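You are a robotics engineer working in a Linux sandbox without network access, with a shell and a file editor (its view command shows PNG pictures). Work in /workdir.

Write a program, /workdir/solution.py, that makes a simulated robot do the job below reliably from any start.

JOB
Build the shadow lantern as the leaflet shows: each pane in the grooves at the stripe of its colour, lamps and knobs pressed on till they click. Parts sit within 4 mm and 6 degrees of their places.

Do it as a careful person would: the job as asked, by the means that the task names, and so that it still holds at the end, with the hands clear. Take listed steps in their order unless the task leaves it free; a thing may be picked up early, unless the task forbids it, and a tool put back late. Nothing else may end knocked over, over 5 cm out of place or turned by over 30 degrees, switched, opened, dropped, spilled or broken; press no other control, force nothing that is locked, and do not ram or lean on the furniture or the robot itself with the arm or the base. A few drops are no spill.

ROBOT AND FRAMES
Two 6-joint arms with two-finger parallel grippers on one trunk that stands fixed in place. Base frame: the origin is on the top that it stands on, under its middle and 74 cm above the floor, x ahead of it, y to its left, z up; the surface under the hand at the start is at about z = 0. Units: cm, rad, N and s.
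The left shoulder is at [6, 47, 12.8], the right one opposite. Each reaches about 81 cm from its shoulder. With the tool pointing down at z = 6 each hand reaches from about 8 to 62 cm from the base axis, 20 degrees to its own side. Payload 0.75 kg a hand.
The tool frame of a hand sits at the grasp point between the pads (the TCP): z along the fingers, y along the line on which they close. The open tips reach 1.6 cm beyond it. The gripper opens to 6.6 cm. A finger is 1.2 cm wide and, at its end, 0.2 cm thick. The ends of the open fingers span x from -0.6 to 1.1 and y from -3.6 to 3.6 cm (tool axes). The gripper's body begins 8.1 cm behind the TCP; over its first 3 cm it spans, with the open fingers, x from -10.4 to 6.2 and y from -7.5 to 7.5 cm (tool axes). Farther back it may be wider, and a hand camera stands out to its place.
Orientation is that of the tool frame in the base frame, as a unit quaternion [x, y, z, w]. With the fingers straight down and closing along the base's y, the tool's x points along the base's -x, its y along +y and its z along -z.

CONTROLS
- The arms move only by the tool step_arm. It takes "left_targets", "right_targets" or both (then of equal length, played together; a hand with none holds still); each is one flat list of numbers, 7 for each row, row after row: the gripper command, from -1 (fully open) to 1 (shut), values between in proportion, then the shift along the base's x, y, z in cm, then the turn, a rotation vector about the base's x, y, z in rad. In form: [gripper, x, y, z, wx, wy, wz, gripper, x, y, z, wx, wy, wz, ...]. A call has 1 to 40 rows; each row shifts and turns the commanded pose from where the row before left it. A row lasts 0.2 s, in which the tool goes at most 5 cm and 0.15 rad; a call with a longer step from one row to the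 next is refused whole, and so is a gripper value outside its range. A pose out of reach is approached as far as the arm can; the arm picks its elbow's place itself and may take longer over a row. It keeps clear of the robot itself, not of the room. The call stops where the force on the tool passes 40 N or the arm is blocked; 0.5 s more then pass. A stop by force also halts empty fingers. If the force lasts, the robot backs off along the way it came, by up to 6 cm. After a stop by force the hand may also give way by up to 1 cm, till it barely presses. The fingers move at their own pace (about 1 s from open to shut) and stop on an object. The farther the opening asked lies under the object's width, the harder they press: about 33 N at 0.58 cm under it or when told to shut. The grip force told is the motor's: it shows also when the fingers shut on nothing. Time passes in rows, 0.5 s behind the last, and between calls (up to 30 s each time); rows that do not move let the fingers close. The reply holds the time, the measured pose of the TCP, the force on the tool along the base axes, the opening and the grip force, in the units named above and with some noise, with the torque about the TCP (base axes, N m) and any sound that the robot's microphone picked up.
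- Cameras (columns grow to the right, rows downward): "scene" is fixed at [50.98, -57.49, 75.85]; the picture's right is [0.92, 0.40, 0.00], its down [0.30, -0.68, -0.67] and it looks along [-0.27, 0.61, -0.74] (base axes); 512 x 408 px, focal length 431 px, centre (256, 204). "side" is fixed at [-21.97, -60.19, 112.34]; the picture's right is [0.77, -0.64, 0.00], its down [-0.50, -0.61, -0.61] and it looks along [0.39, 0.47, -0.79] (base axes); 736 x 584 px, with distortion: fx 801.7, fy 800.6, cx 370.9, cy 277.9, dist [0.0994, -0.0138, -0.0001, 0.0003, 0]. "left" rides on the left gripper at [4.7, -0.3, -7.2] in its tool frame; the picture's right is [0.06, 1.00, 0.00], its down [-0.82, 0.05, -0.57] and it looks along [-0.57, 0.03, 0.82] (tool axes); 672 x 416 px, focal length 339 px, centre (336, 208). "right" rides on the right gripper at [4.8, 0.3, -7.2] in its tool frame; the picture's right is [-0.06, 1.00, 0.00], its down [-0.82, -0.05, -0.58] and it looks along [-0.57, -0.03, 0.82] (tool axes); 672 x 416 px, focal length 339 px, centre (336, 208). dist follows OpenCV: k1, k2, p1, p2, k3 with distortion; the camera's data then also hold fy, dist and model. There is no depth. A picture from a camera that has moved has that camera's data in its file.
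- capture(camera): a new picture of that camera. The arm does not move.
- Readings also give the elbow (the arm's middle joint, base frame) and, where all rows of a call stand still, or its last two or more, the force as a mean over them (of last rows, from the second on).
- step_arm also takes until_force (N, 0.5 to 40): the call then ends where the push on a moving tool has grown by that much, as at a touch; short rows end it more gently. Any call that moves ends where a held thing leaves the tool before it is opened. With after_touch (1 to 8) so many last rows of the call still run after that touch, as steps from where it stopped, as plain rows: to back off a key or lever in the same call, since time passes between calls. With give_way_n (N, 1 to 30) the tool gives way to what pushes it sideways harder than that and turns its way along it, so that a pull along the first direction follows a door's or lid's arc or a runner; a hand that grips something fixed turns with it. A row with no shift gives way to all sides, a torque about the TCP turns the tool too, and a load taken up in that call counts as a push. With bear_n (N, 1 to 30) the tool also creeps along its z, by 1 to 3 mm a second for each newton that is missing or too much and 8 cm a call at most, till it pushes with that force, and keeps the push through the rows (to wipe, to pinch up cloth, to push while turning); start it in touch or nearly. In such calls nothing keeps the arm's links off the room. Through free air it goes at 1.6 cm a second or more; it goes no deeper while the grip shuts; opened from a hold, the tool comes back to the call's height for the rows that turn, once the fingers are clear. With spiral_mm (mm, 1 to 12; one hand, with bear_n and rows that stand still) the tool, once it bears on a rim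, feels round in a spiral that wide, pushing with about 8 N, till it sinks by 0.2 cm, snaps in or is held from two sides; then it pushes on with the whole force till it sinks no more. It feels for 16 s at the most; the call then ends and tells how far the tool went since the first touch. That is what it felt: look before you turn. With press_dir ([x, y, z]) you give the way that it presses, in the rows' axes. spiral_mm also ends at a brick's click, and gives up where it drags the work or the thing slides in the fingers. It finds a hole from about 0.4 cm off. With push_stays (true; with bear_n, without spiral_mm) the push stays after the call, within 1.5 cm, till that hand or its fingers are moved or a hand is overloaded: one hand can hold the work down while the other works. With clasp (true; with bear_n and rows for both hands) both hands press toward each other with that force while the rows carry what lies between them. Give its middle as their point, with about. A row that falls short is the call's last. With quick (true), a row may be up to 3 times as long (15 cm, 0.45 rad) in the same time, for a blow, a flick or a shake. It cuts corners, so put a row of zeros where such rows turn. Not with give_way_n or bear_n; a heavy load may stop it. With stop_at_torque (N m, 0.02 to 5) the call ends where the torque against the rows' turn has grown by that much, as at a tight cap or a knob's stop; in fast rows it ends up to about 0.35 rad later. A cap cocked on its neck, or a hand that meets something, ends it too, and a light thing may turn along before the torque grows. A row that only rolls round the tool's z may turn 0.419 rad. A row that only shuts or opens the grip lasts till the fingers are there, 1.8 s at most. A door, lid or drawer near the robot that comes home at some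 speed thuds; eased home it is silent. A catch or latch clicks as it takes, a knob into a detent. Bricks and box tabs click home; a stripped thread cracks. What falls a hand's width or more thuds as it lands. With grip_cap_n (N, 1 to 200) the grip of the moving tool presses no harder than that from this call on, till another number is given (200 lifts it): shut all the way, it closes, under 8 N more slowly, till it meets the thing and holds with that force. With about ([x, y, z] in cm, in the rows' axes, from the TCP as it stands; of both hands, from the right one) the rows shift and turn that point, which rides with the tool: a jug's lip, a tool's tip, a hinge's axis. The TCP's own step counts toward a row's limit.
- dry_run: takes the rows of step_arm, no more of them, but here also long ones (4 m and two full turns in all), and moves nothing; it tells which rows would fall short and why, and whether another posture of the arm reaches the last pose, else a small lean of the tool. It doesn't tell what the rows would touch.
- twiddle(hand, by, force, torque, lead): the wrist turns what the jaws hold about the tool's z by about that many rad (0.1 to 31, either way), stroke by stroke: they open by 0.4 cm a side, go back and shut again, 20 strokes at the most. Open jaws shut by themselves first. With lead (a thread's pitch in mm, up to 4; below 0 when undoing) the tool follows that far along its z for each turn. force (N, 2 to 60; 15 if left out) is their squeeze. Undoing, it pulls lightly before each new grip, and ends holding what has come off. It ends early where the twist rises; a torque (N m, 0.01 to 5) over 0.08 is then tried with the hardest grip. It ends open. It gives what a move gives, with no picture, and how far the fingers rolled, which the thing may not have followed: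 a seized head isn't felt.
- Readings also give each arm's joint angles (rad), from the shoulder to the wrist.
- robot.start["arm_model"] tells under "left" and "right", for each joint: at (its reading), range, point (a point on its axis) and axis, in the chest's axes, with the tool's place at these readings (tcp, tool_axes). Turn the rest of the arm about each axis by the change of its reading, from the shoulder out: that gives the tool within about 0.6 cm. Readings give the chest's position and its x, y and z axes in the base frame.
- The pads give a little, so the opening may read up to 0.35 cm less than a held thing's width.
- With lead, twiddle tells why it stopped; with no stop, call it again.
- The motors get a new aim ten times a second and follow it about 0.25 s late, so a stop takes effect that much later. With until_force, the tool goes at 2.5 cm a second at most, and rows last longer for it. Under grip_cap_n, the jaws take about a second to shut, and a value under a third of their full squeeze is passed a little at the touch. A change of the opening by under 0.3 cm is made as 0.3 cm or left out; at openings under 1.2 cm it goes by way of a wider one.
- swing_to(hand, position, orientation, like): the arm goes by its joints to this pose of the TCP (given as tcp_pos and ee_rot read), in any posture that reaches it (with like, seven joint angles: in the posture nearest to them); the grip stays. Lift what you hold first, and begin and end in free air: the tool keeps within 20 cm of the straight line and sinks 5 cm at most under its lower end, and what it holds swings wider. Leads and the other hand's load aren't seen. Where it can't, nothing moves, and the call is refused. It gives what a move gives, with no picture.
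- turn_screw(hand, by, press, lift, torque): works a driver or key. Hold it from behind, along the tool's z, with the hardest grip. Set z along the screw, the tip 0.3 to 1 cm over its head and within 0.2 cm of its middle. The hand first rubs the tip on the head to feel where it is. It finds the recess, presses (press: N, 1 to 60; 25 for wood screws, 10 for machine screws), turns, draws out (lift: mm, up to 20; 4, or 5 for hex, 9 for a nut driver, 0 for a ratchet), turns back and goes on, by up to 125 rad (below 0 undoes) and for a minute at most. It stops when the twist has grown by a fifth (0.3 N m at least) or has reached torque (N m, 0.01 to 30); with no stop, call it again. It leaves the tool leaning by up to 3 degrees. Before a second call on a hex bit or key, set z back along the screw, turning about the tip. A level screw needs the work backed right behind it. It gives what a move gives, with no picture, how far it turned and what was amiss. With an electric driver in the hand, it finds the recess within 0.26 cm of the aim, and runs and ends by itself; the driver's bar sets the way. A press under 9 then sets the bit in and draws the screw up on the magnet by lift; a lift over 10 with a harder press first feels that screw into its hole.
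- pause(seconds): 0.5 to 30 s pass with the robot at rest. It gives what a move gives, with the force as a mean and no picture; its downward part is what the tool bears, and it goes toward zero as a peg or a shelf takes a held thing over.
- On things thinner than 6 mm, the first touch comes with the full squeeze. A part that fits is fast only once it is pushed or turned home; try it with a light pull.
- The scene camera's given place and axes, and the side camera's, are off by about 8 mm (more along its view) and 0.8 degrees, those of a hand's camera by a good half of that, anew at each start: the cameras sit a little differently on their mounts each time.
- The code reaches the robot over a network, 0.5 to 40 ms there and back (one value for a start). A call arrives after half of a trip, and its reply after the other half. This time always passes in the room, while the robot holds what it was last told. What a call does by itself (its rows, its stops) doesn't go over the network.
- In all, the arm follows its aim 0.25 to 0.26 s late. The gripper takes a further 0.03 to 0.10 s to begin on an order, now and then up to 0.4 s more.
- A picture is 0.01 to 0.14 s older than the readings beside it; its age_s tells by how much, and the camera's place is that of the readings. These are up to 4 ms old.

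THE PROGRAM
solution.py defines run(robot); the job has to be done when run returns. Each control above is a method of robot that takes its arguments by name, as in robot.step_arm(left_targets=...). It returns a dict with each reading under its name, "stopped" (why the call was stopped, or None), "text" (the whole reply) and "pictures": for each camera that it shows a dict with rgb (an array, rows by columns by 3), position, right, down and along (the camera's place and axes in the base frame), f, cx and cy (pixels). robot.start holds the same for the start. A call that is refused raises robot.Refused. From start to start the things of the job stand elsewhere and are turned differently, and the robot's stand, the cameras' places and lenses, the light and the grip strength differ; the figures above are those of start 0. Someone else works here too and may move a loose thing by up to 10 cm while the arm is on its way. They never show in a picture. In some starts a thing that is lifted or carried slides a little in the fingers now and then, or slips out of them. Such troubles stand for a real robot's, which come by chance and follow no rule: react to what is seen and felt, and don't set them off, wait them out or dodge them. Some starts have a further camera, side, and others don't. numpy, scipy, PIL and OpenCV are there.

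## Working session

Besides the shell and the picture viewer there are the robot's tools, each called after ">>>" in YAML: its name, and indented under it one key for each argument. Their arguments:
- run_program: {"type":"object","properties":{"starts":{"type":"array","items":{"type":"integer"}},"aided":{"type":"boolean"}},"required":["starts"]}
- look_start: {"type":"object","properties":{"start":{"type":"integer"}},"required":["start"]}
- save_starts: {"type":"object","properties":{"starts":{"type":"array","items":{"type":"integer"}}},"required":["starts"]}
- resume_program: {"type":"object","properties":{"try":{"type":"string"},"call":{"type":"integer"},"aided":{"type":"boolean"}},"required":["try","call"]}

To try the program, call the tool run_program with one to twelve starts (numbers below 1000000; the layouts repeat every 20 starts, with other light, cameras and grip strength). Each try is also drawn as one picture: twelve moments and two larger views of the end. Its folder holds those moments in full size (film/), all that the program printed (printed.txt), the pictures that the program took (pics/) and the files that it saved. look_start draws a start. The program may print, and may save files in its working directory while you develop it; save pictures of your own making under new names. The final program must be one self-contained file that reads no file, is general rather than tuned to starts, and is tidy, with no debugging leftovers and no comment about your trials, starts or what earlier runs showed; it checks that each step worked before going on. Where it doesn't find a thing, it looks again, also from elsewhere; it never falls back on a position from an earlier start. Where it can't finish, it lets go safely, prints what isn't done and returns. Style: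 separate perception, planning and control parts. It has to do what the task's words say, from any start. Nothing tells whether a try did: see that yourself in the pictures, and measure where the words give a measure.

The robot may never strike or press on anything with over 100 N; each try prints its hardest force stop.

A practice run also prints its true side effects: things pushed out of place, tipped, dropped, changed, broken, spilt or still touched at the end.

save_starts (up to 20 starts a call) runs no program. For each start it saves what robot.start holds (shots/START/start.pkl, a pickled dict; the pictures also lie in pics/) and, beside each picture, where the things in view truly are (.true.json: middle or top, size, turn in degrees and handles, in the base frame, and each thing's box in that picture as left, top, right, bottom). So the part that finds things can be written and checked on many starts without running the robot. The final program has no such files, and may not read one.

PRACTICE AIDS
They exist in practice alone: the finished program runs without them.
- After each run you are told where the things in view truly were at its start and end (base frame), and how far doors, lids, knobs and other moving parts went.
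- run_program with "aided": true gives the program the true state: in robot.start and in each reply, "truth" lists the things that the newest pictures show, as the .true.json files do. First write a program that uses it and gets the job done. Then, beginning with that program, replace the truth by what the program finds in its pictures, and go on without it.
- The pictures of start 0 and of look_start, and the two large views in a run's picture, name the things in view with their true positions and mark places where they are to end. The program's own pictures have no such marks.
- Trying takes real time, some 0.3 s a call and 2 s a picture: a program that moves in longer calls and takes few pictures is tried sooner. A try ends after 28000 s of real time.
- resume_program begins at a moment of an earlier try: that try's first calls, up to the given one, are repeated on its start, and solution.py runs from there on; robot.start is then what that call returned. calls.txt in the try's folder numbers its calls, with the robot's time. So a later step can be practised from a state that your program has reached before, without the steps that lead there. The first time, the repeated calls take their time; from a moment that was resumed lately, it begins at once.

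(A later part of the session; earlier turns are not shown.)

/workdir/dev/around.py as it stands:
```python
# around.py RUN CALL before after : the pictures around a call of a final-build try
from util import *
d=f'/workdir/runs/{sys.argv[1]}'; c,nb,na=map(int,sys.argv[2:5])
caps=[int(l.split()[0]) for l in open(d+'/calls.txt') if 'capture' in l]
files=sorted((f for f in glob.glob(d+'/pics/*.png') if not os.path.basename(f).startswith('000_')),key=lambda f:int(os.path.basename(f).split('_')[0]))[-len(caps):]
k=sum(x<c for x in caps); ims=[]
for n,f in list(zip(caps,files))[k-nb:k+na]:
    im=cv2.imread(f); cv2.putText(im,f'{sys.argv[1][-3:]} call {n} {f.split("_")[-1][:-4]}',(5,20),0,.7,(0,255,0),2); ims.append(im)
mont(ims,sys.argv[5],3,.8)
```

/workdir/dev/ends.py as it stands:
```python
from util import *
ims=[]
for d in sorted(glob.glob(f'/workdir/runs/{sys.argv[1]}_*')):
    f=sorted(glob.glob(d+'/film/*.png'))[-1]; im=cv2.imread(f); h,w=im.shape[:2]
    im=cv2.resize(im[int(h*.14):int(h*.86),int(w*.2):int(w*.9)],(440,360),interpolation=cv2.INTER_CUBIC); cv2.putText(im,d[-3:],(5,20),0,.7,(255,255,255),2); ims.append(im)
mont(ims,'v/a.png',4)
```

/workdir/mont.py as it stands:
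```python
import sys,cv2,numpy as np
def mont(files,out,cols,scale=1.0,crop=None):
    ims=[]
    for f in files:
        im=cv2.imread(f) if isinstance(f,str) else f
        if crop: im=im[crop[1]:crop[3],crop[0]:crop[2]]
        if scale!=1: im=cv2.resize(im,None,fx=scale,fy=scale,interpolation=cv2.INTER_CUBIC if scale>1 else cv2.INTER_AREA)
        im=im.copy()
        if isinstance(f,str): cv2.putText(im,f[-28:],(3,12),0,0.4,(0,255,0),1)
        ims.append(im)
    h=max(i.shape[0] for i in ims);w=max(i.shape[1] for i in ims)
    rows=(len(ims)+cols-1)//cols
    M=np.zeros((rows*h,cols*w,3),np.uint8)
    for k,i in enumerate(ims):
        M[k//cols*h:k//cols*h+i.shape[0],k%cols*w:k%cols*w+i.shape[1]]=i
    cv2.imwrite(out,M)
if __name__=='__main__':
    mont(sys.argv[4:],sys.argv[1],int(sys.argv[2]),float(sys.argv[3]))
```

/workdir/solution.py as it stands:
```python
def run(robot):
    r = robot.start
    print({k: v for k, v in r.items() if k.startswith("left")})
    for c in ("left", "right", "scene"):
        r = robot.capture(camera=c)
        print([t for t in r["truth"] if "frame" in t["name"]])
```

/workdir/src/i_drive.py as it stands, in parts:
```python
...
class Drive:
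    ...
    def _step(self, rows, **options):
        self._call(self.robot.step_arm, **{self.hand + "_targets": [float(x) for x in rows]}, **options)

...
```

>>> resume_program:
  try: "043_start924"
  call: 517
  aided: true

```text
start 924: the program ran to its end; ended at 1038 s after 3 calls; force stops 0; side effects: lan crown is still touched; picture: runs/044_start924/film.png
truly, at the start (base frame, cm): lantern base middle [19.1, -6.3, 1.9], turned -92.0 degrees; bamboo spindle middle [37.0, -34.5, 7.2], turned -90.0 degrees; picture drum middle [28.0, -34.5, 3.9], turned -90.0 degrees; vane wheel middle [19.0, -33.5, 1.7], turned -90.0 degrees; lantern post middle [39.5, 25.0, 8.2], turned -90.0 degrees; lantern post middle [39.5, 20.0, 8.2], turned -90.0 degrees; lantern post middle [39.5, 15.0, 8.2], turned -90.0 degrees; lantern post middle [39.5, 10.0, 8.2], turned -90.0 degrees; red lantern pane middle [24.9, -23.0, 6.1], turned -90.0 degrees; yellow lantern pane middle [29.9, -23.0, 6.1], turned -90.0 degrees; red lantern pane middle [34.9, -23.0, 6.1], turned -90.0 degrees; yellow lantern pane middle [39.9, -23.0, 6.1], turned -90.0 degrees; lantern top frame middle [24.5, 12.8, 1.6], turned -90.0 degrees; little lamp middle [18.0, -19.0, 1.8], turned -90.0 degrees; little lamp middle [18.0, -23.5, 1.8], turned -90.0 degrees; gold knob middle [18.5, 26.0, 1.7], turned -90.0 degrees
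truly, at the end (base frame, cm): lantern base middle [19.1, -6.3, 1.9], turned -92.0 degrees; bamboo spindle middle [19.2, -6.3, 7.1], turned -37.0 degrees; picture drum middle [19.1, -6.3, 8.5], turned -61.0 degrees; vane wheel middle [19.1, -6.3, 12.5], turned -97.0 degrees; lantern post middle [23.9, -11.4, 8.1], turned 178.0 degrees; lantern post middle [14.5, -1.2, 8.1], turned 178.0 degrees; lantern post middle [24.2, -1.6, 8.1], turned -92.0 degrees; lantern post middle [14.1, -11.0, 8.1], turned -91.0 degrees; red lantern pane middle [24.0, -6.4, 7.8], turned -92.0 degrees; yellow lantern pane middle [19.3, -1.4, 7.8], turned 177.0 degrees; red lantern pane middle [14.3, -6.1, 7.8], turned -92.0 degrees; yellow lantern pane middle [19.0, -11.1, 7.8], turned 178.0 degrees; lantern top frame middle [24.5, 12.9, 3.6], turned -90.0 degrees; little lamp middle [19.2, -4.6, 4.2], turned -42.0 degrees; little lamp middle [19.1, -8.1, 4.2], turned -42.0 degrees; gold knob middle [18.4, 26.0, 1.7], turned -90.0 degrees
{'left_tcp_pos': [29.42, 12.42, 4.81], 'left_ee_rot': [0.72, 0.693, 0.0, 0.003], 'left_ft_force': [2.2, -3.7, -0.9], 'left_ft_torque': [0.07, 0.06, 0.02], 'left_finger_gap': 2.09, 'left_finger_force': 32.8, 'left_joint angles': [0.976, 0.33, 0.0, 1.744, 0.0, 1.063, -0.635], 'left_elbow': [14.59, 34.31, 39.3], "left joints allow a turn about the tool's z of": [2.269, -3.665]}
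[{'name': 'lantern top frame', 'centre': [24.5, 12.9, 3.6], 'size': [12.2, 12.2, 0.8], 'yaw': -90.0, 'tilt': 1, 'foot_top_z': [3.0, 4.1]}]
[{'name': 'lantern top frame', 'centre': [24.5, 12.9, 3.6], 'size': [12.2, 12.2, 0.8], 'yaw': -90.0, 'tilt': 1, 'foot_top_z': [3.0, 4.1]}]
[{'name': 'lantern top frame', 'centre': [24.5, 12.9, 3.6], 'size': [12.2, 12.2, 0.8], 'yaw': -90.0, 'tilt': 1, 'foot_top_z': [3.1, 4.1]}]
```

>>> resume_program:
  try: "043_start927"
  call: 513
  aided: true

```text
start 927: the program ran to its end; ended at 1009 s after 3 calls; force stops 0; side effects: lan crown is still touched; picture: runs/045_start927/film.png
truly, at the start (base frame, cm): lantern base middle [25.9, -4.1, 1.9], turned -85.0 degrees; bamboo spindle middle [37.0, -34.5, 7.2], turned -90.0 degrees; picture drum middle [28.0, -34.5, 3.9], turned -90.0 degrees; vane wheel middle [19.0, -33.5, 1.7], turned -90.0 degrees; lantern post middle [39.5, 25.0, 8.2], turned -90.0 degrees; lantern post middle [39.5, 20.0, 8.2], turned -90.0 degrees; lantern post middle [39.5, 15.0, 8.2], turned -90.0 degrees; lantern post middle [39.5, 10.0, 8.2], turned -90.0 degrees; red lantern pane middle [24.9, -23.0, 6.1], turned -90.0 degrees; yellow lantern pane middle [29.9, -23.0, 6.1], turned -90.0 degrees; red lantern pane middle [34.9, -23.0, 6.1], turned -90.0 degrees; yellow lantern pane middle [39.9, -23.0, 6.1], turned -90.0 degrees; lantern top frame middle [24.5, 12.8, 1.6], turned -90.0 degrees; little lamp middle [18.0, -19.0, 1.8], turned -90.0 degrees; little lamp middle [18.0, -23.5, 1.8], turned -90.0 degrees; gold knob middle [18.5, 26.0, 1.7], turned -90.0 degrees
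truly, at the end (base frame, cm): lantern base middle [25.8, -4.2, 1.9], turned -85.0 degrees; bamboo spindle middle [25.9, -4.2, 7.1], turned -54.0 degrees; picture drum middle [25.8, -4.3, 8.5], turned -56.0 degrees; vane wheel middle [25.8, -4.3, 12.5], turned 4.0 degrees; lantern post middle [31.1, -8.7, 8.1], turned -176.0 degrees; lantern post middle [21.4, -9.5, 8.1], turned -176.0 degrees; lantern post middle [20.5, 0.3, 8.1], turned -175.0 degrees; lantern post middle [30.4, 1.0, 8.1], turned -85.0 degrees; red lantern pane middle [30.8, -3.8, 7.8], turned -85.0 degrees; yellow lantern pane middle [25.4, 0.7, 7.8], turned -176.0 degrees; red lantern pane middle [21.0, -4.5, 7.8], turned -85.0 degrees; yellow lantern pane middle [26.2, -9.1, 7.8], turned -176.0 degrees; lantern top frame middle [24.5, 12.9, 1.6], turned -90.0 degrees; little lamp middle [26.0, -6.0, 4.2], turned -35.0 degrees; little lamp middle [25.7, -2.5, 4.2], turned -35.0 degrees; gold knob middle [18.5, 26.0, 1.7], turned -90.0 degrees
{'left_tcp_pos': [19.7, 13.59, 2.75], 'left_ee_rot': [0.679, 0.729, -0.083, 0.041], 'left_ft_force': [-0.1, 0.9, 0.6], 'left_mean force': [-0.35, 0.48, -0.37], 'left_ft_torque': [-0.06, 0.0, -0.01], 'left_finger_gap': 2.07, 'left_finger_force': 32.7, 'left_joint angles': [1.112, 0.148, 0.0, 2.117, 0.185, 0.75, -0.517], 'left_elbow': [10.6, 37.8, 41.58], "left joints allow a turn about the tool's z of": [2.443, -3.491]}
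[{'name': 'lantern top frame', 'centre': [24.5, 12.9, 1.6], 'size': [12.2, 12.2, 0.8], 'yaw': -90.0, 'tilt': 0, 'foot_top_z': [1.2, 2.0]}]
[{'name': 'lantern top frame', 'centre': [24.5, 12.9, 1.6], 'size': [12.2, 12.2, 0.8], 'yaw': -90.0, 'tilt': 0, 'foot_top_z': [1.2, 2.0]}]
[{'name': 'lantern top frame', 'centre': [24.5, 12.9, 1.6], 'size': [12.2, 12.2, 0.8], 'yaw': -90.0, 'tilt': 0, 'foot_top_z': [1.2, 2.0]}]
```

```bash
cd /workdir && cp old/final_b.py solution.py && wc -l solution.py
```

```text
2345 solution.py
```

>>> run_program:
  starts: [930,931,932,933,934,935,936,937,938,939]

```text
start 930: the program ran to its end; ended at 1456 s after 750 calls; force stops 0; side effects: none; picture: runs/046_start930/film.png
truly, at the start (base frame, cm): lantern base middle [27.0, -5.2, 1.9], turned -96.0 degrees; bamboo spindle middle [37.0, -34.5, 7.2], turned -90.0 degrees; picture drum middle [28.0, -34.5, 3.9], turned -90.0 degrees; vane wheel middle [19.0, -33.5, 1.7], turned -90.0 degrees; lantern post middle [39.5, 25.0, 8.2], turned -90.0 degrees; lantern post middle [39.5, 20.0, 8.2], turned -90.0 degrees; lantern post middle [39.5, 15.0, 8.2], turned -90.0 degrees; lantern post middle [39.5, 10.0, 8.2], turned -90.0 degrees; red lantern pane middle [24.9, -23.0, 6.1], turned -90.0 degrees; yellow lantern pane middle [29.9, -23.0, 6.1], turned -90.0 degrees; red lantern pane middle [34.9, -23.0, 6.1], turned -90.0 degrees; yellow lantern pane middle [39.9, -23.0, 6.1], turned -90.0 degrees; lantern top frame middle [24.5, 12.8, 1.6], turned -90.0 degrees; little lamp middle [18.0, -19.0, 1.8], turned -90.0 degrees; little lamp middle [18.0, -23.5, 1.8], turned -90.0 degrees; gold knob middle [18.5, 26.0, 1.7], turned -90.0 degrees
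truly, at the end (base frame, cm): lantern base middle [27.0, -5.2, 1.9], turned -96.0 degrees; bamboo spindle middle [27.1, -5.2, 7.1], turned -44.0 degrees; picture drum middle [27.1, -5.2, 8.5], turned -45.0 degrees; vane wheel middle [27.1, -5.3, 12.5], turned 175.0 degrees; lantern post middle [32.4, -0.8, 8.1], turned 174.0 degrees; lantern post middle [31.4, -10.6, 8.1], turned -96.0 degrees; lantern post middle [22.6, 0.1, 8.1], turned -96.0 degrees; lantern post middle [21.7, -9.6, 8.1], turned -96.0 degrees; red lantern pane middle [31.9, -5.8, 7.8], turned -96.0 degrees; yellow lantern pane middle [27.6, -0.3, 7.8], turned 174.0 degrees; red lantern pane middle [22.2, -4.8, 7.8], turned -96.0 degrees; yellow lantern pane middle [26.6, -10.0, 7.8], turned 174.0 degrees; lantern top frame middle [27.1, -5.2, 13.8], turned -96.0 degrees; little lamp middle [27.2, -3.5, 4.2], turned -45.0 degrees; little lamp middle [26.9, -6.9, 4.2], turned -46.0 degrees; gold knob middle [22.6, 0.1, 15.5], turned -105.0 degrees
The lantern is built.

start 931: the program ran to its end; ended at 1683 s after 884 calls; force stops 0; side effects: none; picture: runs/046_start931/film.png
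truly, at the start (base frame, cm): lantern base middle [22.1, -0.6, 1.9], turned -98.0 degrees; bamboo spindle middle [36.3, -30.2, 7.2], turned -92.0 degrees; picture drum middle [27.3, -29.9, 3.9], turned -92.0 degrees; vane wheel middle [18.3, -28.7, 1.7], turned -92.0 degrees; lantern post middle [39.4, 29.5, 8.2], turned -92.0 degrees; lantern post middle [39.1, 24.5, 8.2], turned -92.0 degrees; lantern post middle [38.9, 19.5, 8.2], turned -92.0 degrees; lantern post middle [38.7, 14.5, 8.2], turned -92.0 degrees; red lantern pane middle [24.5, -18.4, 6.1], turned -92.0 degrees; yellow lantern pane middle [29.5, -18.5, 6.1], turned -92.0 degrees; red lantern pane middle [34.5, -18.6, 6.1], turned -92.0 degrees; yellow lantern pane middle [39.5, -18.8, 6.1], turned -92.0 degrees; lantern top frame middle [23.8, 18.0, 1.6], turned -92.0 degrees; little lamp middle [17.7, -14.2, 1.8], turned -92.0 degrees; little lamp middle [17.6, -18.7, 1.8], turned -92.0 degrees; gold knob middle [18.4, 31.4, 1.7], turned -92.0 degrees
truly, at the end (base frame, cm): lantern base middle [22.1, -0.6, 1.9], turned -98.0 degrees; bamboo spindle middle [22.1, -0.6, 7.1], turned -46.0 degrees; picture drum middle [22.2, -0.6, 8.5], turned -49.0 degrees; vane wheel middle [22.1, -0.6, 12.5], turned -110.0 degrees; lantern post middle [26.3, -6.2, 8.1], turned 172.0 degrees; lantern post middle [18.0, 4.8, 8.1], turned 172.0 degrees; lantern post middle [27.6, 3.5, 8.1], turned -97.0 degrees; lantern post middle [16.6, -4.8, 8.1], turned -98.0 degrees; red lantern pane middle [27.0, -1.4, 7.8], turned -98.0 degrees; yellow lantern pane middle [22.8, 4.2, 7.8], turned -8.0 degrees; red lantern pane middle [17.3, 0.0, 7.8], turned -98.0 degrees; yellow lantern pane middle [21.5, -5.5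, 7.8], turned 172.0 degrees; lantern top frame middle [22.1, -0.6, 13.8], turned -98.0 degrees; little lamp middle [21.9, -2.4, 4.2], turned -48.0 degrees; little lamp middle [22.4, 1.1, 4.2], turned -48.0 degrees; gold knob middle [18.0, 4.8, 15.5], turned -110.0 degrees
Setback: the right arm was stopped (stopped in row 17 (right hand): the arm was blocked; the commanded pose is now the measured one).
Setback: the knob does not find its seat.
Setback: the knob does not find its seat.
The lantern is built.

start 932: the program ran to its end; ended at 1338 s after 679 calls; force stops 0; side effects: none; picture: runs/046_start932/film.png
truly, at the start (base frame, cm): lantern base middle [28.1, -4.3, 1.9], turned -102.0 degrees; bamboo spindle middle [37.0, -34.5, 7.2], turned -90.0 degrees; picture drum middle [28.0, -34.5, 3.9], turned -90.0 degrees; vane wheel middle [19.0, -33.5, 1.7], turned -90.0 degrees; lantern post middle [39.7, 25.1, 8.2], turned -90.0 degrees; lantern post middle [39.6, 20.1, 8.2], turned -90.0 degrees; lantern post middle [39.6, 15.1, 8.2], turned -90.0 degrees; lantern post middle [39.6, 10.1, 8.2], turned -90.0 degrees; red lantern pane middle [24.9, -23.0, 6.1], turned -90.0 degrees; yellow lantern pane middle [29.9, -23.0, 6.1], turned -90.0 degrees; red lantern pane middle [34.9, -23.0, 6.1], turned -90.0 degrees; yellow lantern pane middle [39.9, -23.0, 6.1], turned -90.0 degrees; lantern top frame middle [24.6, 13.0, 1.6], turned -90.0 degrees; little lamp middle [18.0, -19.0, 1.8], turned -90.0 degrees; little lamp middle [18.0, -23.5, 1.8], turned -90.0 degrees; gold knob middle [18.7, 26.2, 1.7], turned -90.0 degrees
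truly, at the end (base frame, cm): lantern base middle [28.1, -4.3, 1.9], turned -102.0 degrees; bamboo spindle middle [28.1, -4.3, 7.1], turned -50.0 degrees; picture drum middle [28.1, -4.3, 8.5], turned -51.0 degrees; vane wheel middle [28.1, -4.3, 12.5], turned -91.0 degrees; lantern post middle [31.9, -10.1, 8.1], turned 169.0 degrees; lantern post middle [22.3, -8.1, 8.1], turned 169.0 degrees; lantern post middle [24.3, 1.4, 8.1], turned 168.0 degrees; lantern post middle [33.9, -0.5, 8.1], turned -102.0 degrees; red lantern pane middle [32.9, -5.4, 7.8], turned -102.0 degrees; yellow lantern pane middle [27.1, -9.1, 7.8], turned 168.0 degrees; red lantern pane middle [23.3, -3.4, 7.8], turned -102.0 degrees; yellow lantern pane middle [29.1, 0.5, 7.8], turned -12.0 degrees; lantern top frame middle [28.1, -4.3, 13.8], turned -102.0 degrees; little lamp middle [27.7, -6.1, 4.2], turned -50.0 degrees; little lamp middle [28.4, -2.6, 4.2], turned -51.0 degrees; gold knob middle [24.3, 1.4, 15.5], turned -92.0 degrees
The lantern is built.

start 933: the program ran to its end; ended at 1346 s after 693 calls; force stops 0; side effects: none; picture: runs/046_start933/film.png
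truly, at the start (base frame, cm): lantern base middle [21.0, -5.5, 1.9], turned -80.0 degrees; bamboo spindle middle [37.0, -34.5, 7.2], turned -90.0 degrees; picture drum middle [28.0, -34.5, 3.9], turned -90.0 degrees; vane wheel middle [19.0, -33.5, 1.7], turned -90.0 degrees; lantern post middle [39.5, 25.0, 8.2], turned -90.0 degrees; lantern post middle [39.5, 20.0, 8.2], turned -90.0 degrees; lantern post middle [39.5, 15.0, 8.2], turned -90.0 degrees; lantern post middle [39.5, 10.0, 8.2], turned -90.0 degrees; red lantern pane middle [24.9, -23.0, 6.1], turned -90.0 degrees; yellow lantern pane middle [29.9, -23.0, 6.1], turned -90.0 degrees; red lantern pane middle [34.9, -23.0, 6.1], turned -90.0 degrees; yellow lantern pane middle [39.9, -23.0, 6.1], turned -90.0 degrees; lantern top frame middle [24.5, 12.8, 1.6], turned -90.0 degrees; little lamp middle [18.0, -19.0, 1.8], turned -90.0 degrees; little lamp middle [18.0, -23.5, 1.8], turned -90.0 degrees; gold knob middle [18.5, 26.0, 1.7], turned -90.0 degrees
truly, at the end (base frame, cm): lantern base middle [21.0, -5.6, 1.9], turned -80.0 degrees; bamboo spindle middle [21.0, -5.7, 7.1], turned -48.0 degrees; picture drum middle [21.0, -5.7, 8.5], turned -50.0 degrees; vane wheel middle [21.0, -5.7, 12.5], turned 10.0 degrees; lantern post middle [26.6, -9.7, 8.1], turned -171.0 degrees; lantern post middle [15.3, -1.6, 8.1], turned -170.0 degrees; lantern post middle [25.0, 0.0, 8.1], turned -80.0 degrees; lantern post middle [16.9, -11.3, 8.1], turned -80.0 degrees; red lantern pane middle [25.8, -4.9, 7.8], turned -81.0 degrees; yellow lantern pane middle [20.1, -0.8, 7.8], turned -170.0 degrees; red lantern pane middle [16.2, -6.5, 7.8], turned -81.0 degrees; yellow lantern pane middle [21.8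, -10.5, 7.8], turned -171.0 degrees; lantern top frame middle [21.0, -5.6, 13.8], turned -170.0 degrees; little lamp middle [20.7, -3.9, 4.2], turned -30.0 degrees; little lamp middle [21.2, -7.4, 4.2], turned -30.0 degrees; gold knob middle [15.4, -1.6, 15.5], turned -110.0 degrees
The lantern is built.

start 934: the program ran to its end; ended at 1340 s after 687 calls; force stops 0; side effects: none; picture: runs/046_start934/film.png
truly, at the start (base frame, cm): lantern base middle [25.2, -1.2, 1.9], turned -90.0 degrees; bamboo spindle middle [42.2, -31.1, 7.2], turned -89.0 degrees; picture drum middle [33.2, -31.3, 3.9], turned -89.0 degrees; vane wheel middle [24.1, -30.4, 1.7], turned -89.0 degrees; lantern post middle [44.5, 30.0, 8.2], turned -90.0 degrees; lantern post middle [44.5, 25.0, 8.2], turned -90.0 degrees; lantern post middle [44.5, 20.0, 8.2], turned -90.0 degrees; lantern post middle [44.5, 15.0, 8.2], turned -90.0 degrees; red lantern pane middle [29.9, -19.8, 6.1], turned -89.0 degrees; yellow lantern pane middle [34.9, -19.7, 6.1], turned -89.0 degrees; red lantern pane middle [39.9, -19.6, 6.1], turned -89.0 degrees; yellow lantern pane middle [44.9, -19.6, 6.1], turned -89.0 degrees; lantern top frame middle [29.5, 17.8, 1.6], turned -90.0 degrees; little lamp middle [22.9, -16.0, 1.8], turned -89.0 degrees; little lamp middle [23.0, -20.5, 1.8], turned -89.0 degrees; gold knob middle [23.5, 31.0, 1.7], turned -90.0 degrees
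truly, at the end (base frame, cm): lantern base middle [25.2, -1.2, 1.9], turned -90.0 degrees; bamboo spindle middle [25.2, -1.2, 7.1], turned -36.0 degrees; picture drum middle [25.2, -1.1, 8.5], turned -59.0 degrees; vane wheel middle [25.2, -1.1, 12.5], turned 1.0 degrees; lantern post middle [20.3, 3.7, 8.1], turned -180.0 degrees; lantern post middle [30.1, 3.7, 8.1], turned -89.0 degrees; lantern post middle [20.3, -6.1, 8.1], turned -90.0 degrees; lantern post middle [30.1, -6.0, 8.1], turned -90.0 degrees; red lantern pane middle [30.1, -1.2, 7.8], turned -90.0 degrees; yellow lantern pane middle [25.3, -6.0, 7.8], turned -179.0 degrees; red lantern pane middle [20.4, -1.3, 7.8], turned -90.0 degrees; yellow lantern pane middle [25.2, 3.7, 7.8], turned -180.0 degrees; lantern top frame middle [25.2, -1.2, 13.8], turned -90.0 degrees; little lamp middle [25.2, -2.9, 4.2], turned -39.0 degrees; little lamp middle [25.2, 0.6, 4.2], turned -39.0 degrees; gold knob middle [20.3, -6.1, 15.5], turned -120.0 degrees
The lantern is built.

start 935: the program ran to its end; ended at 1335 s after 691 calls; force stops 0; side effects: none; picture: runs/046_start935/film.png
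truly, at the start (base frame, cm): lantern base middle [19.3, -4.8, 1.9], turned -96.0 degrees; bamboo spindle middle [37.0, -34.5, 7.2], turned -90.0 degrees; picture drum middle [28.0, -34.5, 3.9], turned -90.0 degrees; vane wheel middle [19.0, -33.5, 1.7], turned -90.0 degrees; lantern post middle [39.5, 25.0, 8.2], turned -90.0 degrees; lantern post middle [39.5, 20.0, 8.2], turned -90.0 degrees; lantern post middle [39.5, 15.0, 8.2], turned -90.0 degrees; lantern post middle [39.5, 10.0, 8.2], turned -90.0 degrees; red lantern pane middle [24.9, -23.0, 6.1], turned -90.0 degrees; yellow lantern pane middle [29.9, -23.0, 6.1], turned -90.0 degrees; red lantern pane middle [34.9, -23.0, 6.1], turned -90.0 degrees; yellow lantern pane middle [39.9, -23.0, 6.1], turned -90.0 degrees; lantern top frame middle [24.5, 12.8, 1.6], turned -90.0 degrees; little lamp middle [18.0, -19.0, 1.8], turned -90.0 degrees; little lamp middle [18.0, -23.5, 1.8], turned -90.0 degrees; gold knob middle [18.5, 26.0, 1.7], turned -90.0 degrees
truly, at the end (base frame, cm): lantern base middle [19.3, -4.8, 1.9], turned -96.0 degrees; bamboo spindle middle [19.3, -4.8, 7.1], turned -45.0 degrees; picture drum middle [19.4, -4.8, 8.5], turned -46.0 degrees; vane wheel middle [19.4, -4.8, 12.5], turned -87.0 degrees; lantern post middle [23.7, -10.1, 8.1], turned 174.0 degrees; lantern post middle [14.9, 0.6, 8.1], turned 174.0 degrees; lantern post middle [24.7, -0.4, 8.1], turned -96.0 degrees; lantern post middle [14.0, -9.1, 8.1], turned -96.0 degrees; red lantern pane middle [24.2, -5.2, 7.8], turned -96.0 degrees; yellow lantern pane middle [19.9, 0.1, 7.8], turned 174.0 degrees; red lantern pane middle [14.4, -4.3, 7.8], turned -96.0 degrees; yellow lantern pane middle [18.8, -9.6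, 7.8], turned 174.0 degrees; lantern top frame middle [19.3, -4.8, 13.8], turned -96.0 degrees; little lamp middle [19.5, -3.0, 4.2], turned -45.0 degrees; little lamp middle [19.1, -6.5, 4.2], turned -46.0 degrees; gold knob middle [14.9, 0.6, 15.5], turned -106.0 degrees
The lantern is built.

start 936: the program ran to its end; ended at 1257 s after 662 calls; force stops 0; side effects: none; picture: runs/046_start936/film.png
truly, at the start (base frame, cm): lantern base middle [22.3, -0.4, 1.9], turned -18.0 degrees; bamboo spindle middle [32.1, -29.9, 7.2], turned -89.0 degrees; picture drum middle [23.1, -30.0, 3.9], turned -89.0 degrees; vane wheel middle [14.0, -29.2, 1.7], turned -89.0 degrees; lantern post middle [34.5, 30.0, 8.2], turned -90.0 degrees; lantern post middle [34.5, 25.0, 8.2], turned -90.0 degrees; lantern post middle [34.5, 20.0, 8.2], turned -90.0 degrees; lantern post middle [34.5, 15.0, 8.2], turned -90.0 degrees; red lantern pane middle [19.7, -18.6, 6.1], turned -89.0 degrees; yellow lantern pane middle [24.7, -18.5, 6.1], turned -89.0 degrees; red lantern pane middle [29.7, -18.4, 6.1], turned -89.0 degrees; yellow lantern pane middle [34.7, -18.3, 6.1], turned -89.0 degrees; lantern top frame middle [19.5, 17.8, 1.6], turned -90.0 degrees; little lamp middle [12.7, -14.7, 1.8], turned -89.0 degrees; little lamp middle [12.8, -19.2, 1.8], turned -89.0 degrees; gold knob middle [13.5, 31.0, 1.7], turned -90.0 degrees
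truly, at the end (base frame, cm): lantern base middle [22.3, -0.4, 1.9], turned -18.0 degrees; bamboo spindle middle [22.3, -0.4, 7.1], turned -69.0 degrees; picture drum middle [22.3, -0.4, 8.5], turned -66.0 degrees; vane wheel middle [22.3, -0.4, 12.5], turned -106.0 degrees; lantern post middle [19.2, 5.7, 8.1], turned 162.0 degrees; lantern post middle [28.5, 2.8, 8.1], turned -18.0 degrees; lantern post middle [16.2, -3.6, 8.1], turned -108.0 degrees; lantern post middle [25.5, -6.6, 8.1], turned -108.0 degrees; red lantern pane middle [23.8, 4.2, 7.8], turned -17.0 degrees; yellow lantern pane middle [26.9, -2.0, 7.8], turned -108.0 degrees; red lantern pane middle [20.8, -5.2, 7.8], turned 162.0 degrees; yellow lantern pane middle [17.6, 1.0, 7.8], turned -108.0 degrees; lantern top frame middle [22.4, -0.5, 13.8], turned -18.0 degrees; little lamp middle [20.6, 0.1, 4.2], turned -86.0 degrees; little lamp middle [24.0, -0.9, 4.2], turned -47.0 degrees; gold knob middle [28.5, 2.8, 15.5], turned -86.0 degrees
The lantern is built.

start 937: the program ran to its end; ended at 1314 s after 684 calls; force stops 0; side effects: none; picture: runs/046_start937/film.png
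truly, at the start (base frame, cm): lantern base middle [16.1, 0.5, 1.9], turned -83.0 degrees; bamboo spindle middle [31.4, -31.3, 7.2], turned -90.0 degrees; picture drum middle [22.4, -31.3, 3.9], turned -90.0 degrees; vane wheel middle [13.4, -30.2, 1.7], turned -90.0 degrees; lantern post middle [34.5, 30.0, 8.2], turned -90.0 degrees; lantern post middle [34.5, 25.0, 8.2], turned -90.0 degrees; lantern post middle [34.5, 20.0, 8.2], turned -90.0 degrees; lantern post middle [34.5, 15.0, 8.2], turned -90.0 degrees; red lantern pane middle [19.4, -19.8, 6.1], turned -90.0 degrees; yellow lantern pane middle [24.4, -19.8, 6.1], turned -90.0 degrees; red lantern pane middle [29.4, -19.8, 6.1], turned -90.0 degrees; yellow lantern pane middle [34.4, -19.8, 6.1], turned -90.0 degrees; lantern top frame middle [19.5, 17.8, 1.6], turned -90.0 degrees; little lamp middle [12.5, -15.7, 1.8], turned -90.0 degrees; little lamp middle [12.5, -20.2, 1.8], turned -90.0 degrees; gold knob middle [13.5, 31.0, 1.7], turned -90.0 degrees
truly, at the end (base frame, cm): lantern base middle [16.1, 0.5, 1.9], turned -83.0 degrees; bamboo spindle middle [16.1, 0.5, 7.1], turned -56.0 degrees; picture drum middle [16.1, 0.4, 8.5], turned -74.0 degrees; vane wheel middle [16.1, 0.5, 12.5], turned -87.0 degrees; lantern post middle [10.7, 4.7, 8.1], turned -173.0 degrees; lantern post middle [20.4, 5.9, 8.1], turned -83.0 degrees; lantern post middle [11.8, -5.0, 8.1], turned -83.0 degrees; lantern post middle [21.6, -3.8, 8.1], turned -83.0 degrees; red lantern pane middle [21.0, 1.0, 7.8], turned -83.0 degrees; yellow lantern pane middle [15.5, 5.3, 7.8], turned -173.0 degrees; red lantern pane middle [11.2, -0.2, 7.8], turned -83.0 degrees; yellow lantern pane middle [16.7, -4.4, 7.8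], turned -173.0 degrees; lantern top frame middle [16.1, 0.5, 13.8], turned -84.0 degrees; little lamp middle [15.9, 2.2, 4.2], turned -34.0 degrees; little lamp middle [16.3, -1.3, 4.2], turned -14.0 degrees; gold knob middle [10.7, 4.7, 15.5], turned -112.0 degrees
The lantern is built.

start 938: the program ran to its end; ended at 1383 s after 687 calls; force stops 0; side effects: none; picture: runs/046_start938/film.png
truly, at the start (base frame, cm): lantern base middle [22.9, -5.7, 1.9], turned -95.0 degrees; bamboo spindle middle [36.5, -36.1, 7.2], turned -92.0 degrees; picture drum middle [27.5, -35.8, 3.9], turned -92.0 degrees; vane wheel middle [18.6, -34.5, 1.7], turned -92.0 degrees; lantern post middle [39.5, 25.0, 8.2], turned -90.0 degrees; lantern post middle [39.5, 20.0, 8.2], turned -90.0 degrees; lantern post middle [39.5, 15.0, 8.2], turned -90.0 degrees; lantern post middle [39.5, 10.0, 8.2], turned -90.0 degrees; red lantern pane middle [24.8, -24.2, 6.1], turned -92.0 degrees; yellow lantern pane middle [29.8, -24.4, 6.1], turned -92.0 degrees; red lantern pane middle [34.8, -24.6, 6.1], turned -92.0 degrees; yellow lantern pane middle [39.8, -24.7, 6.1], turned -92.0 degrees; lantern top frame middle [24.5, 12.8, 1.6], turned -90.0 degrees; little lamp middle [18.1, -20.0, 1.8], turned -92.0 degrees; little lamp middle [17.9, -24.5, 1.8], turned -92.0 degrees; gold knob middle [18.5, 26.0, 1.7], turned -90.0 degrees
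truly, at the end (base frame, cm): lantern base middle [22.9, -5.7, 1.9], turned -95.0 degrees; bamboo spindle middle [22.9, -5.7, 7.1], turned -43.0 degrees; picture drum middle [22.9, -5.7, 8.5], turned -47.0 degrees; vane wheel middle [22.9, -5.7, 12.5], turned -13.0 degrees; lantern post middle [27.4, -11.0, 8.1], turned 175.0 degrees; lantern post middle [18.5, -0.4, 8.1], turned 175.0 degrees; lantern post middle [28.3, -1.3, 8.1], turned -95.0 degrees; lantern post middle [17.6, -10.1, 8.1], turned -95.0 degrees; red lantern pane middle [27.8, -6.2, 7.8], turned -95.0 degrees; yellow lantern pane middle [23.4, -0.8, 7.8], turned 175.0 degrees; red lantern pane middle [18.1, -5.3, 7.8], turned -95.0 degrees; yellow lantern pane middle [22.5, -10.6, 7.8], turned 175.0 degrees; lantern top frame middle [22.9, -5.7, 13.8], turned -5.0 degrees; little lamp middle [23.1, -3.9, 4.2], turned -46.0 degrees; little lamp middle [22.8, -7.4, 4.2], turned -47.0 degrees; gold knob middle [18.5, -0.4, 15.5], turned -105.0 degrees
The lantern is built.

start 939: the program ran to its end; ended at 1327 s after 694 calls; force stops 0; side effects: none; picture: runs/046_start939/film.png
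truly, at the start (base frame, cm): lantern base middle [31.0, -0.2, 1.9], turned 94.0 degrees; bamboo spindle middle [36.9, -30.6, 7.2], turned -87.0 degrees; picture drum middle [27.9, -31.1, 3.9], turned -87.0 degrees; vane wheel middle [18.8, -30.5, 1.7], turned -87.0 degrees; lantern post middle [39.5, 30.0, 8.2], turned -90.0 degrees; lantern post middle [39.5, 25.0, 8.2], turned -90.0 degrees; lantern post middle [39.5, 20.0, 8.2], turned -90.0 degrees; lantern post middle [39.5, 15.0, 8.2], turned -90.0 degrees; red lantern pane middle [24.2, -19.7, 6.1], turned -87.0 degrees; yellow lantern pane middle [29.2, -19.5, 6.1], turned -87.0 degrees; red lantern pane middle [34.2, -19.2, 6.1], turned -87.0 degrees; yellow lantern pane middle [39.2, -19.0, 6.1], turned -87.0 degrees; lantern top frame middle [24.5, 17.8, 1.6], turned -90.0 degrees; little lamp middle [17.1, -16.1, 1.8], turned -87.0 degrees; little lamp middle [17.3, -20.6, 1.8], turned -87.0 degrees; gold knob middle [18.5, 31.0, 1.7], turned -90.0 degrees
truly, at the end (base frame, cm): lantern base middle [31.0, -0.2, 1.9], turned 94.0 degrees; bamboo spindle middle [31.0, -0.2, 7.1], turned -35.0 degrees; picture drum middle [31.0, -0.2, 8.5], turned -55.0 degrees; vane wheel middle [31.0, -0.1, 12.5], turned -94.0 degrees; lantern post middle [36.2, -4.8, 8.1], turned -177.0 degrees; lantern post middle [25.8, 4.4, 8.1], turned -177.0 degrees; lantern post middle [35.6, 5.0, 8.1], turned -87.0 degrees; lantern post middle [26.4, -5.4, 8.1], turned -86.0 degrees; red lantern pane middle [35.9, 0.1, 7.8], turned -86.0 degrees; yellow lantern pane middle [31.3, -5.1, 7.8], turned -176.0 degrees; red lantern pane middle [26.1, -0.5, 7.8], turned -86.0 degrees; yellow lantern pane middle [30.7, 4.7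, 7.8], turned -176.0 degrees; lantern top frame middle [31.0, -0.2, 13.8], turned -86.0 degrees; little lamp middle [30.9, 1.6, 4.2], turned -35.0 degrees; little lamp middle [31.1, -1.9, 4.2], turned -34.0 degrees; gold knob middle [36.2, -4.8, 15.5], turned -137.0 degrees
The lantern is built.
```

```bash
cd /workdir; dev/p dev/ends.py 046; for d in runs/046_*; do echo "$d: $(cat $d/printed.txt | tr '\n' '|' | cut -c1-300)"; done; grep swing_to runs/046_start931/calls.txt; sed -n '540,884p' runs/046_start931/calls.txt | sed 's/step_arm/s/;s/capture/C/;s/\.[0-9] s / /' | awk '{printf "%s%s ", ($3=="C"?"C":$1":"$2), ($3=="swing_to"?"SW":"")}'
```

```text
runs/046_start930: The lantern is built.|
runs/046_start931: Setback: the right arm was stopped (stopped in row 17 (right hand): the arm was blocked; the commanded pose is now the measured one).|Setback: the knob does not find its seat.|Setback: the knob does not find its seat.|The lantern is built.|
runs/046_start932: The lantern is built.|
runs/046_start933: The lantern is built.|
runs/046_start934: The lantern is built.|
runs/046_start935: The lantern is built.|
runs/046_start936: The lantern is built.|
runs/046_start937: The lantern is built.|
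runs/046_start938: The lantern is built.|
runs/046_start939: The lantern is built.|
1 0.8 s swing_to
3 6.0 s swing_to
5 11.6 s swing_to
540:1101 541:1102 C 543:1105 544:1106 545:1108 546:1109 547:1112 C 549:1117 C 551:1119 C 553:1122 C 555:1124 556:1126 557:1128 558:1130 559:1131 560:1133 561:1135 562:1137 563:1139 564:1140 C C 567:1143 568:1145 569:1147 570:1148 571:1150 C 573:1154 C 575:1156 576:1159 577:1160 578:1162 579:1164 580:1165 581:1167 582:1169 583:1171 584:1173 C C 587:1175 588:1176 589:1178 590:1180 591:1181 592:1183 593:1185 594:1186 C 596:1195 C 598:1202 C 600:1204 601:1206 602:1207 603:1209 604:1210 605:1213 606:1214 607:1216 C C 610:1218 611:1219 612:1221 613:1223 614:1225 615:1226 616:1228 C C 619:1230 620:1231 621:1233 622:1235 623:1237 624:1238 625:1240 C C 628:1242 629:1243 630:1245 631:1247 632:1248 633:1251 634:1255 635:1256 636:1259 C 638:1263 C C 641:1267 C 643:1269 C 645:1273 C 647:1278 C 649:1281 C 651:1283 652:1285 653:1287 654:1289 655:1290 656:1292 657:1294 658:1295 659:1297 C C 662:1299 663:1301 664:1303 665:1304 C 667:1309 C 669:1310 670:1312 671:1313 672:1315 673:1317 674:1318 675:1320 676:1321 677:1323 678:1325 C C 681:1327 682:1329 683:1330 684:1332 685:1333 686:1335 687:1337 688:1338 689:1340 690:1342 691:1344 692:1346 693:1348 C 695:1352 C 697:1356 C 699:1358 C 701:1360 702:1363 703:1364 704:1365 705:1368 706:1369 707:1370 708:1372 709:1374 710:1376 711:1377 712:1379 C C 715:1381 716:1382 717:1384 718:1386 719:1388 720:1390 721:1391 722:1393 723:1395 724:1396 C C 727:1398 728:1399 729:1401 730:1403 731:1404 732:1406 733:1408 734:1410 735:1411 736:1413 C C 739:1415 740:1417 741:1418 742:1420 743:1422 744:1423 745:1427 746:1431 747:1432 748:1435 C 750:1439 C C 753:1443 C 755:1445 C 757:1452 C 759:1457 C 761:1463 C 763:1464 764:1466 765:1468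 766:1470 767:1471 768:1472 769:1474 770:1475 771:1477 772:1478 773:1480 774:1481 775:1483 776:1485 777:1487 C C 780:1492 781:1497 782:1498 C 784:1501 785:1502 786:1504 787:1506 788:1508 C 790:1514 C 792:1515 C 794:1522 C 796:1524 797:1526 798:1528 799:1529 800:1530 801:1532 802:1533 803:1534 804:1536 805:1538 806:1539 807:1541 808:1542 809:1543 810:1546 811:1548 C C 814:1559 815:1564 816:1565 C 818:1568 819:1569 820:1571 821:1572 822:1575 C 824:1580 C 826:1581 C 828:1585 C 830:1588 C 832:1590 833:1592 834:1594 835:1596 836:1597 837:1598 838:1599 839:1601 840:1603 841:1604 842:1606 843:1607 844:1609 845:1610 846:1612 847:1614 C C 850:1626 851:1630 852:1631 C 854:1634 855:1636 856:1637 857:1640 C 859:1644 C 861:1646 C 863:1649 C 865:1651 866:1652 867:1653 868:1655 869:1656 870:1657 871:1659 872:1660 873:1662 874:1663 875:1665 876:1666 877:1668 878:1671 C C 881:1677 882:1680 883:1681 884:1683 
```

View /workdir/v/a.png

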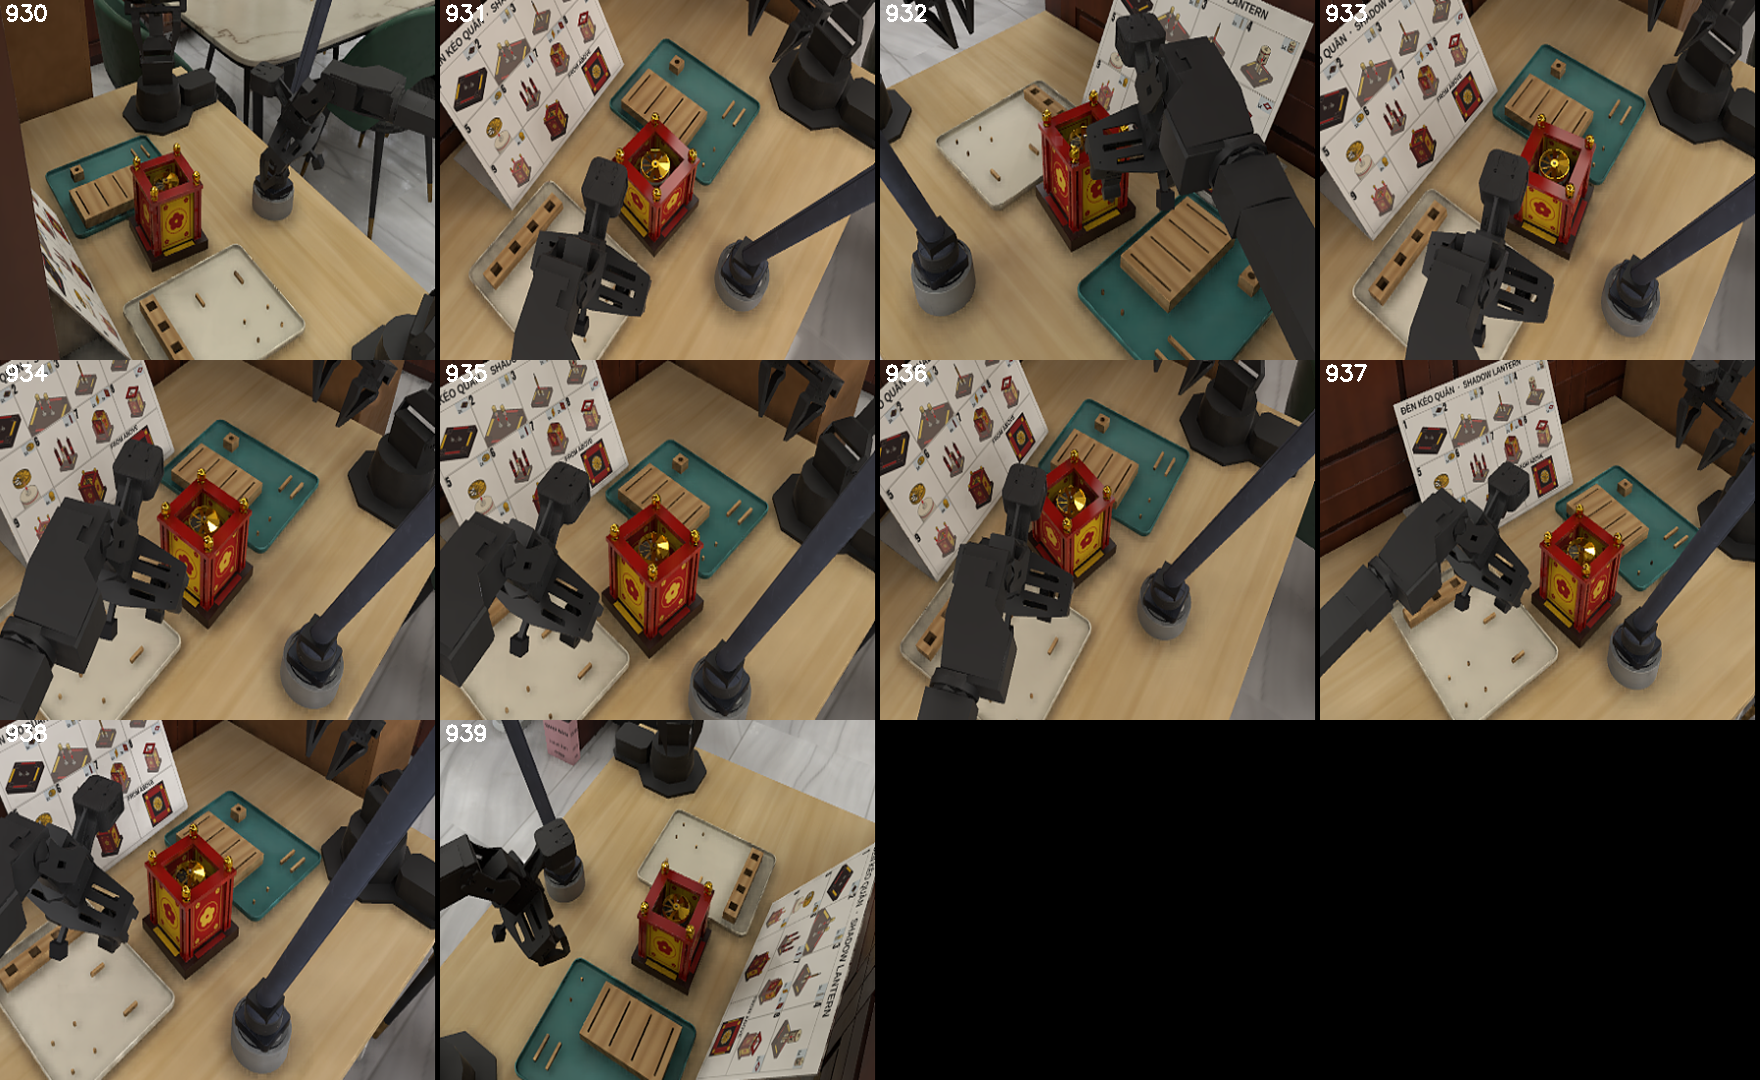

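```bash
cd /workdir && head -8 runs/046_start931/calls.txt; ls runs/046_start931/film runs/046_start931/pics | head -24 | tr '\n' ' '; dev/p dev/around.py 046_start931 555 3 9 v/b.png; python3 mont.py v/a.png 2 1 $(ls runs/046_start931/film/*.png | head -2) $(ls runs/046_start931/pics/000_*.png)
```

```text
1 0.8 s swing_to
2 5.2 s step_arm
3 6.0 s swing_to
4 10.4 s step_arm
5 11.6 s swing_to
6 17.4 s step_arm
7 20.4 s step_arm
8 20.4 s capture
runs/046_start931/film: 00_0s.png 01_40s.png 02_108s.png 03_214s.png 04_306s.png 05_421s.png 06_582s.png 07_800s.png 08_1048s.png 09_1292s.png 10_1508s.png 11_1683s.png  runs/046_start931/pics: 000_left.json 000_left.png 000_right.json 000_right.png 000_scene.json 000_scene.png 000_side.json 000_side.png 011_right.json 
```

>>> save_starts:
  starts: [931]

```text
shots/931: start.pkl, pics/000_scene.true.json, pics/000_right.true.json, pics/000_left.true.json, pics/000_side.true.json
```

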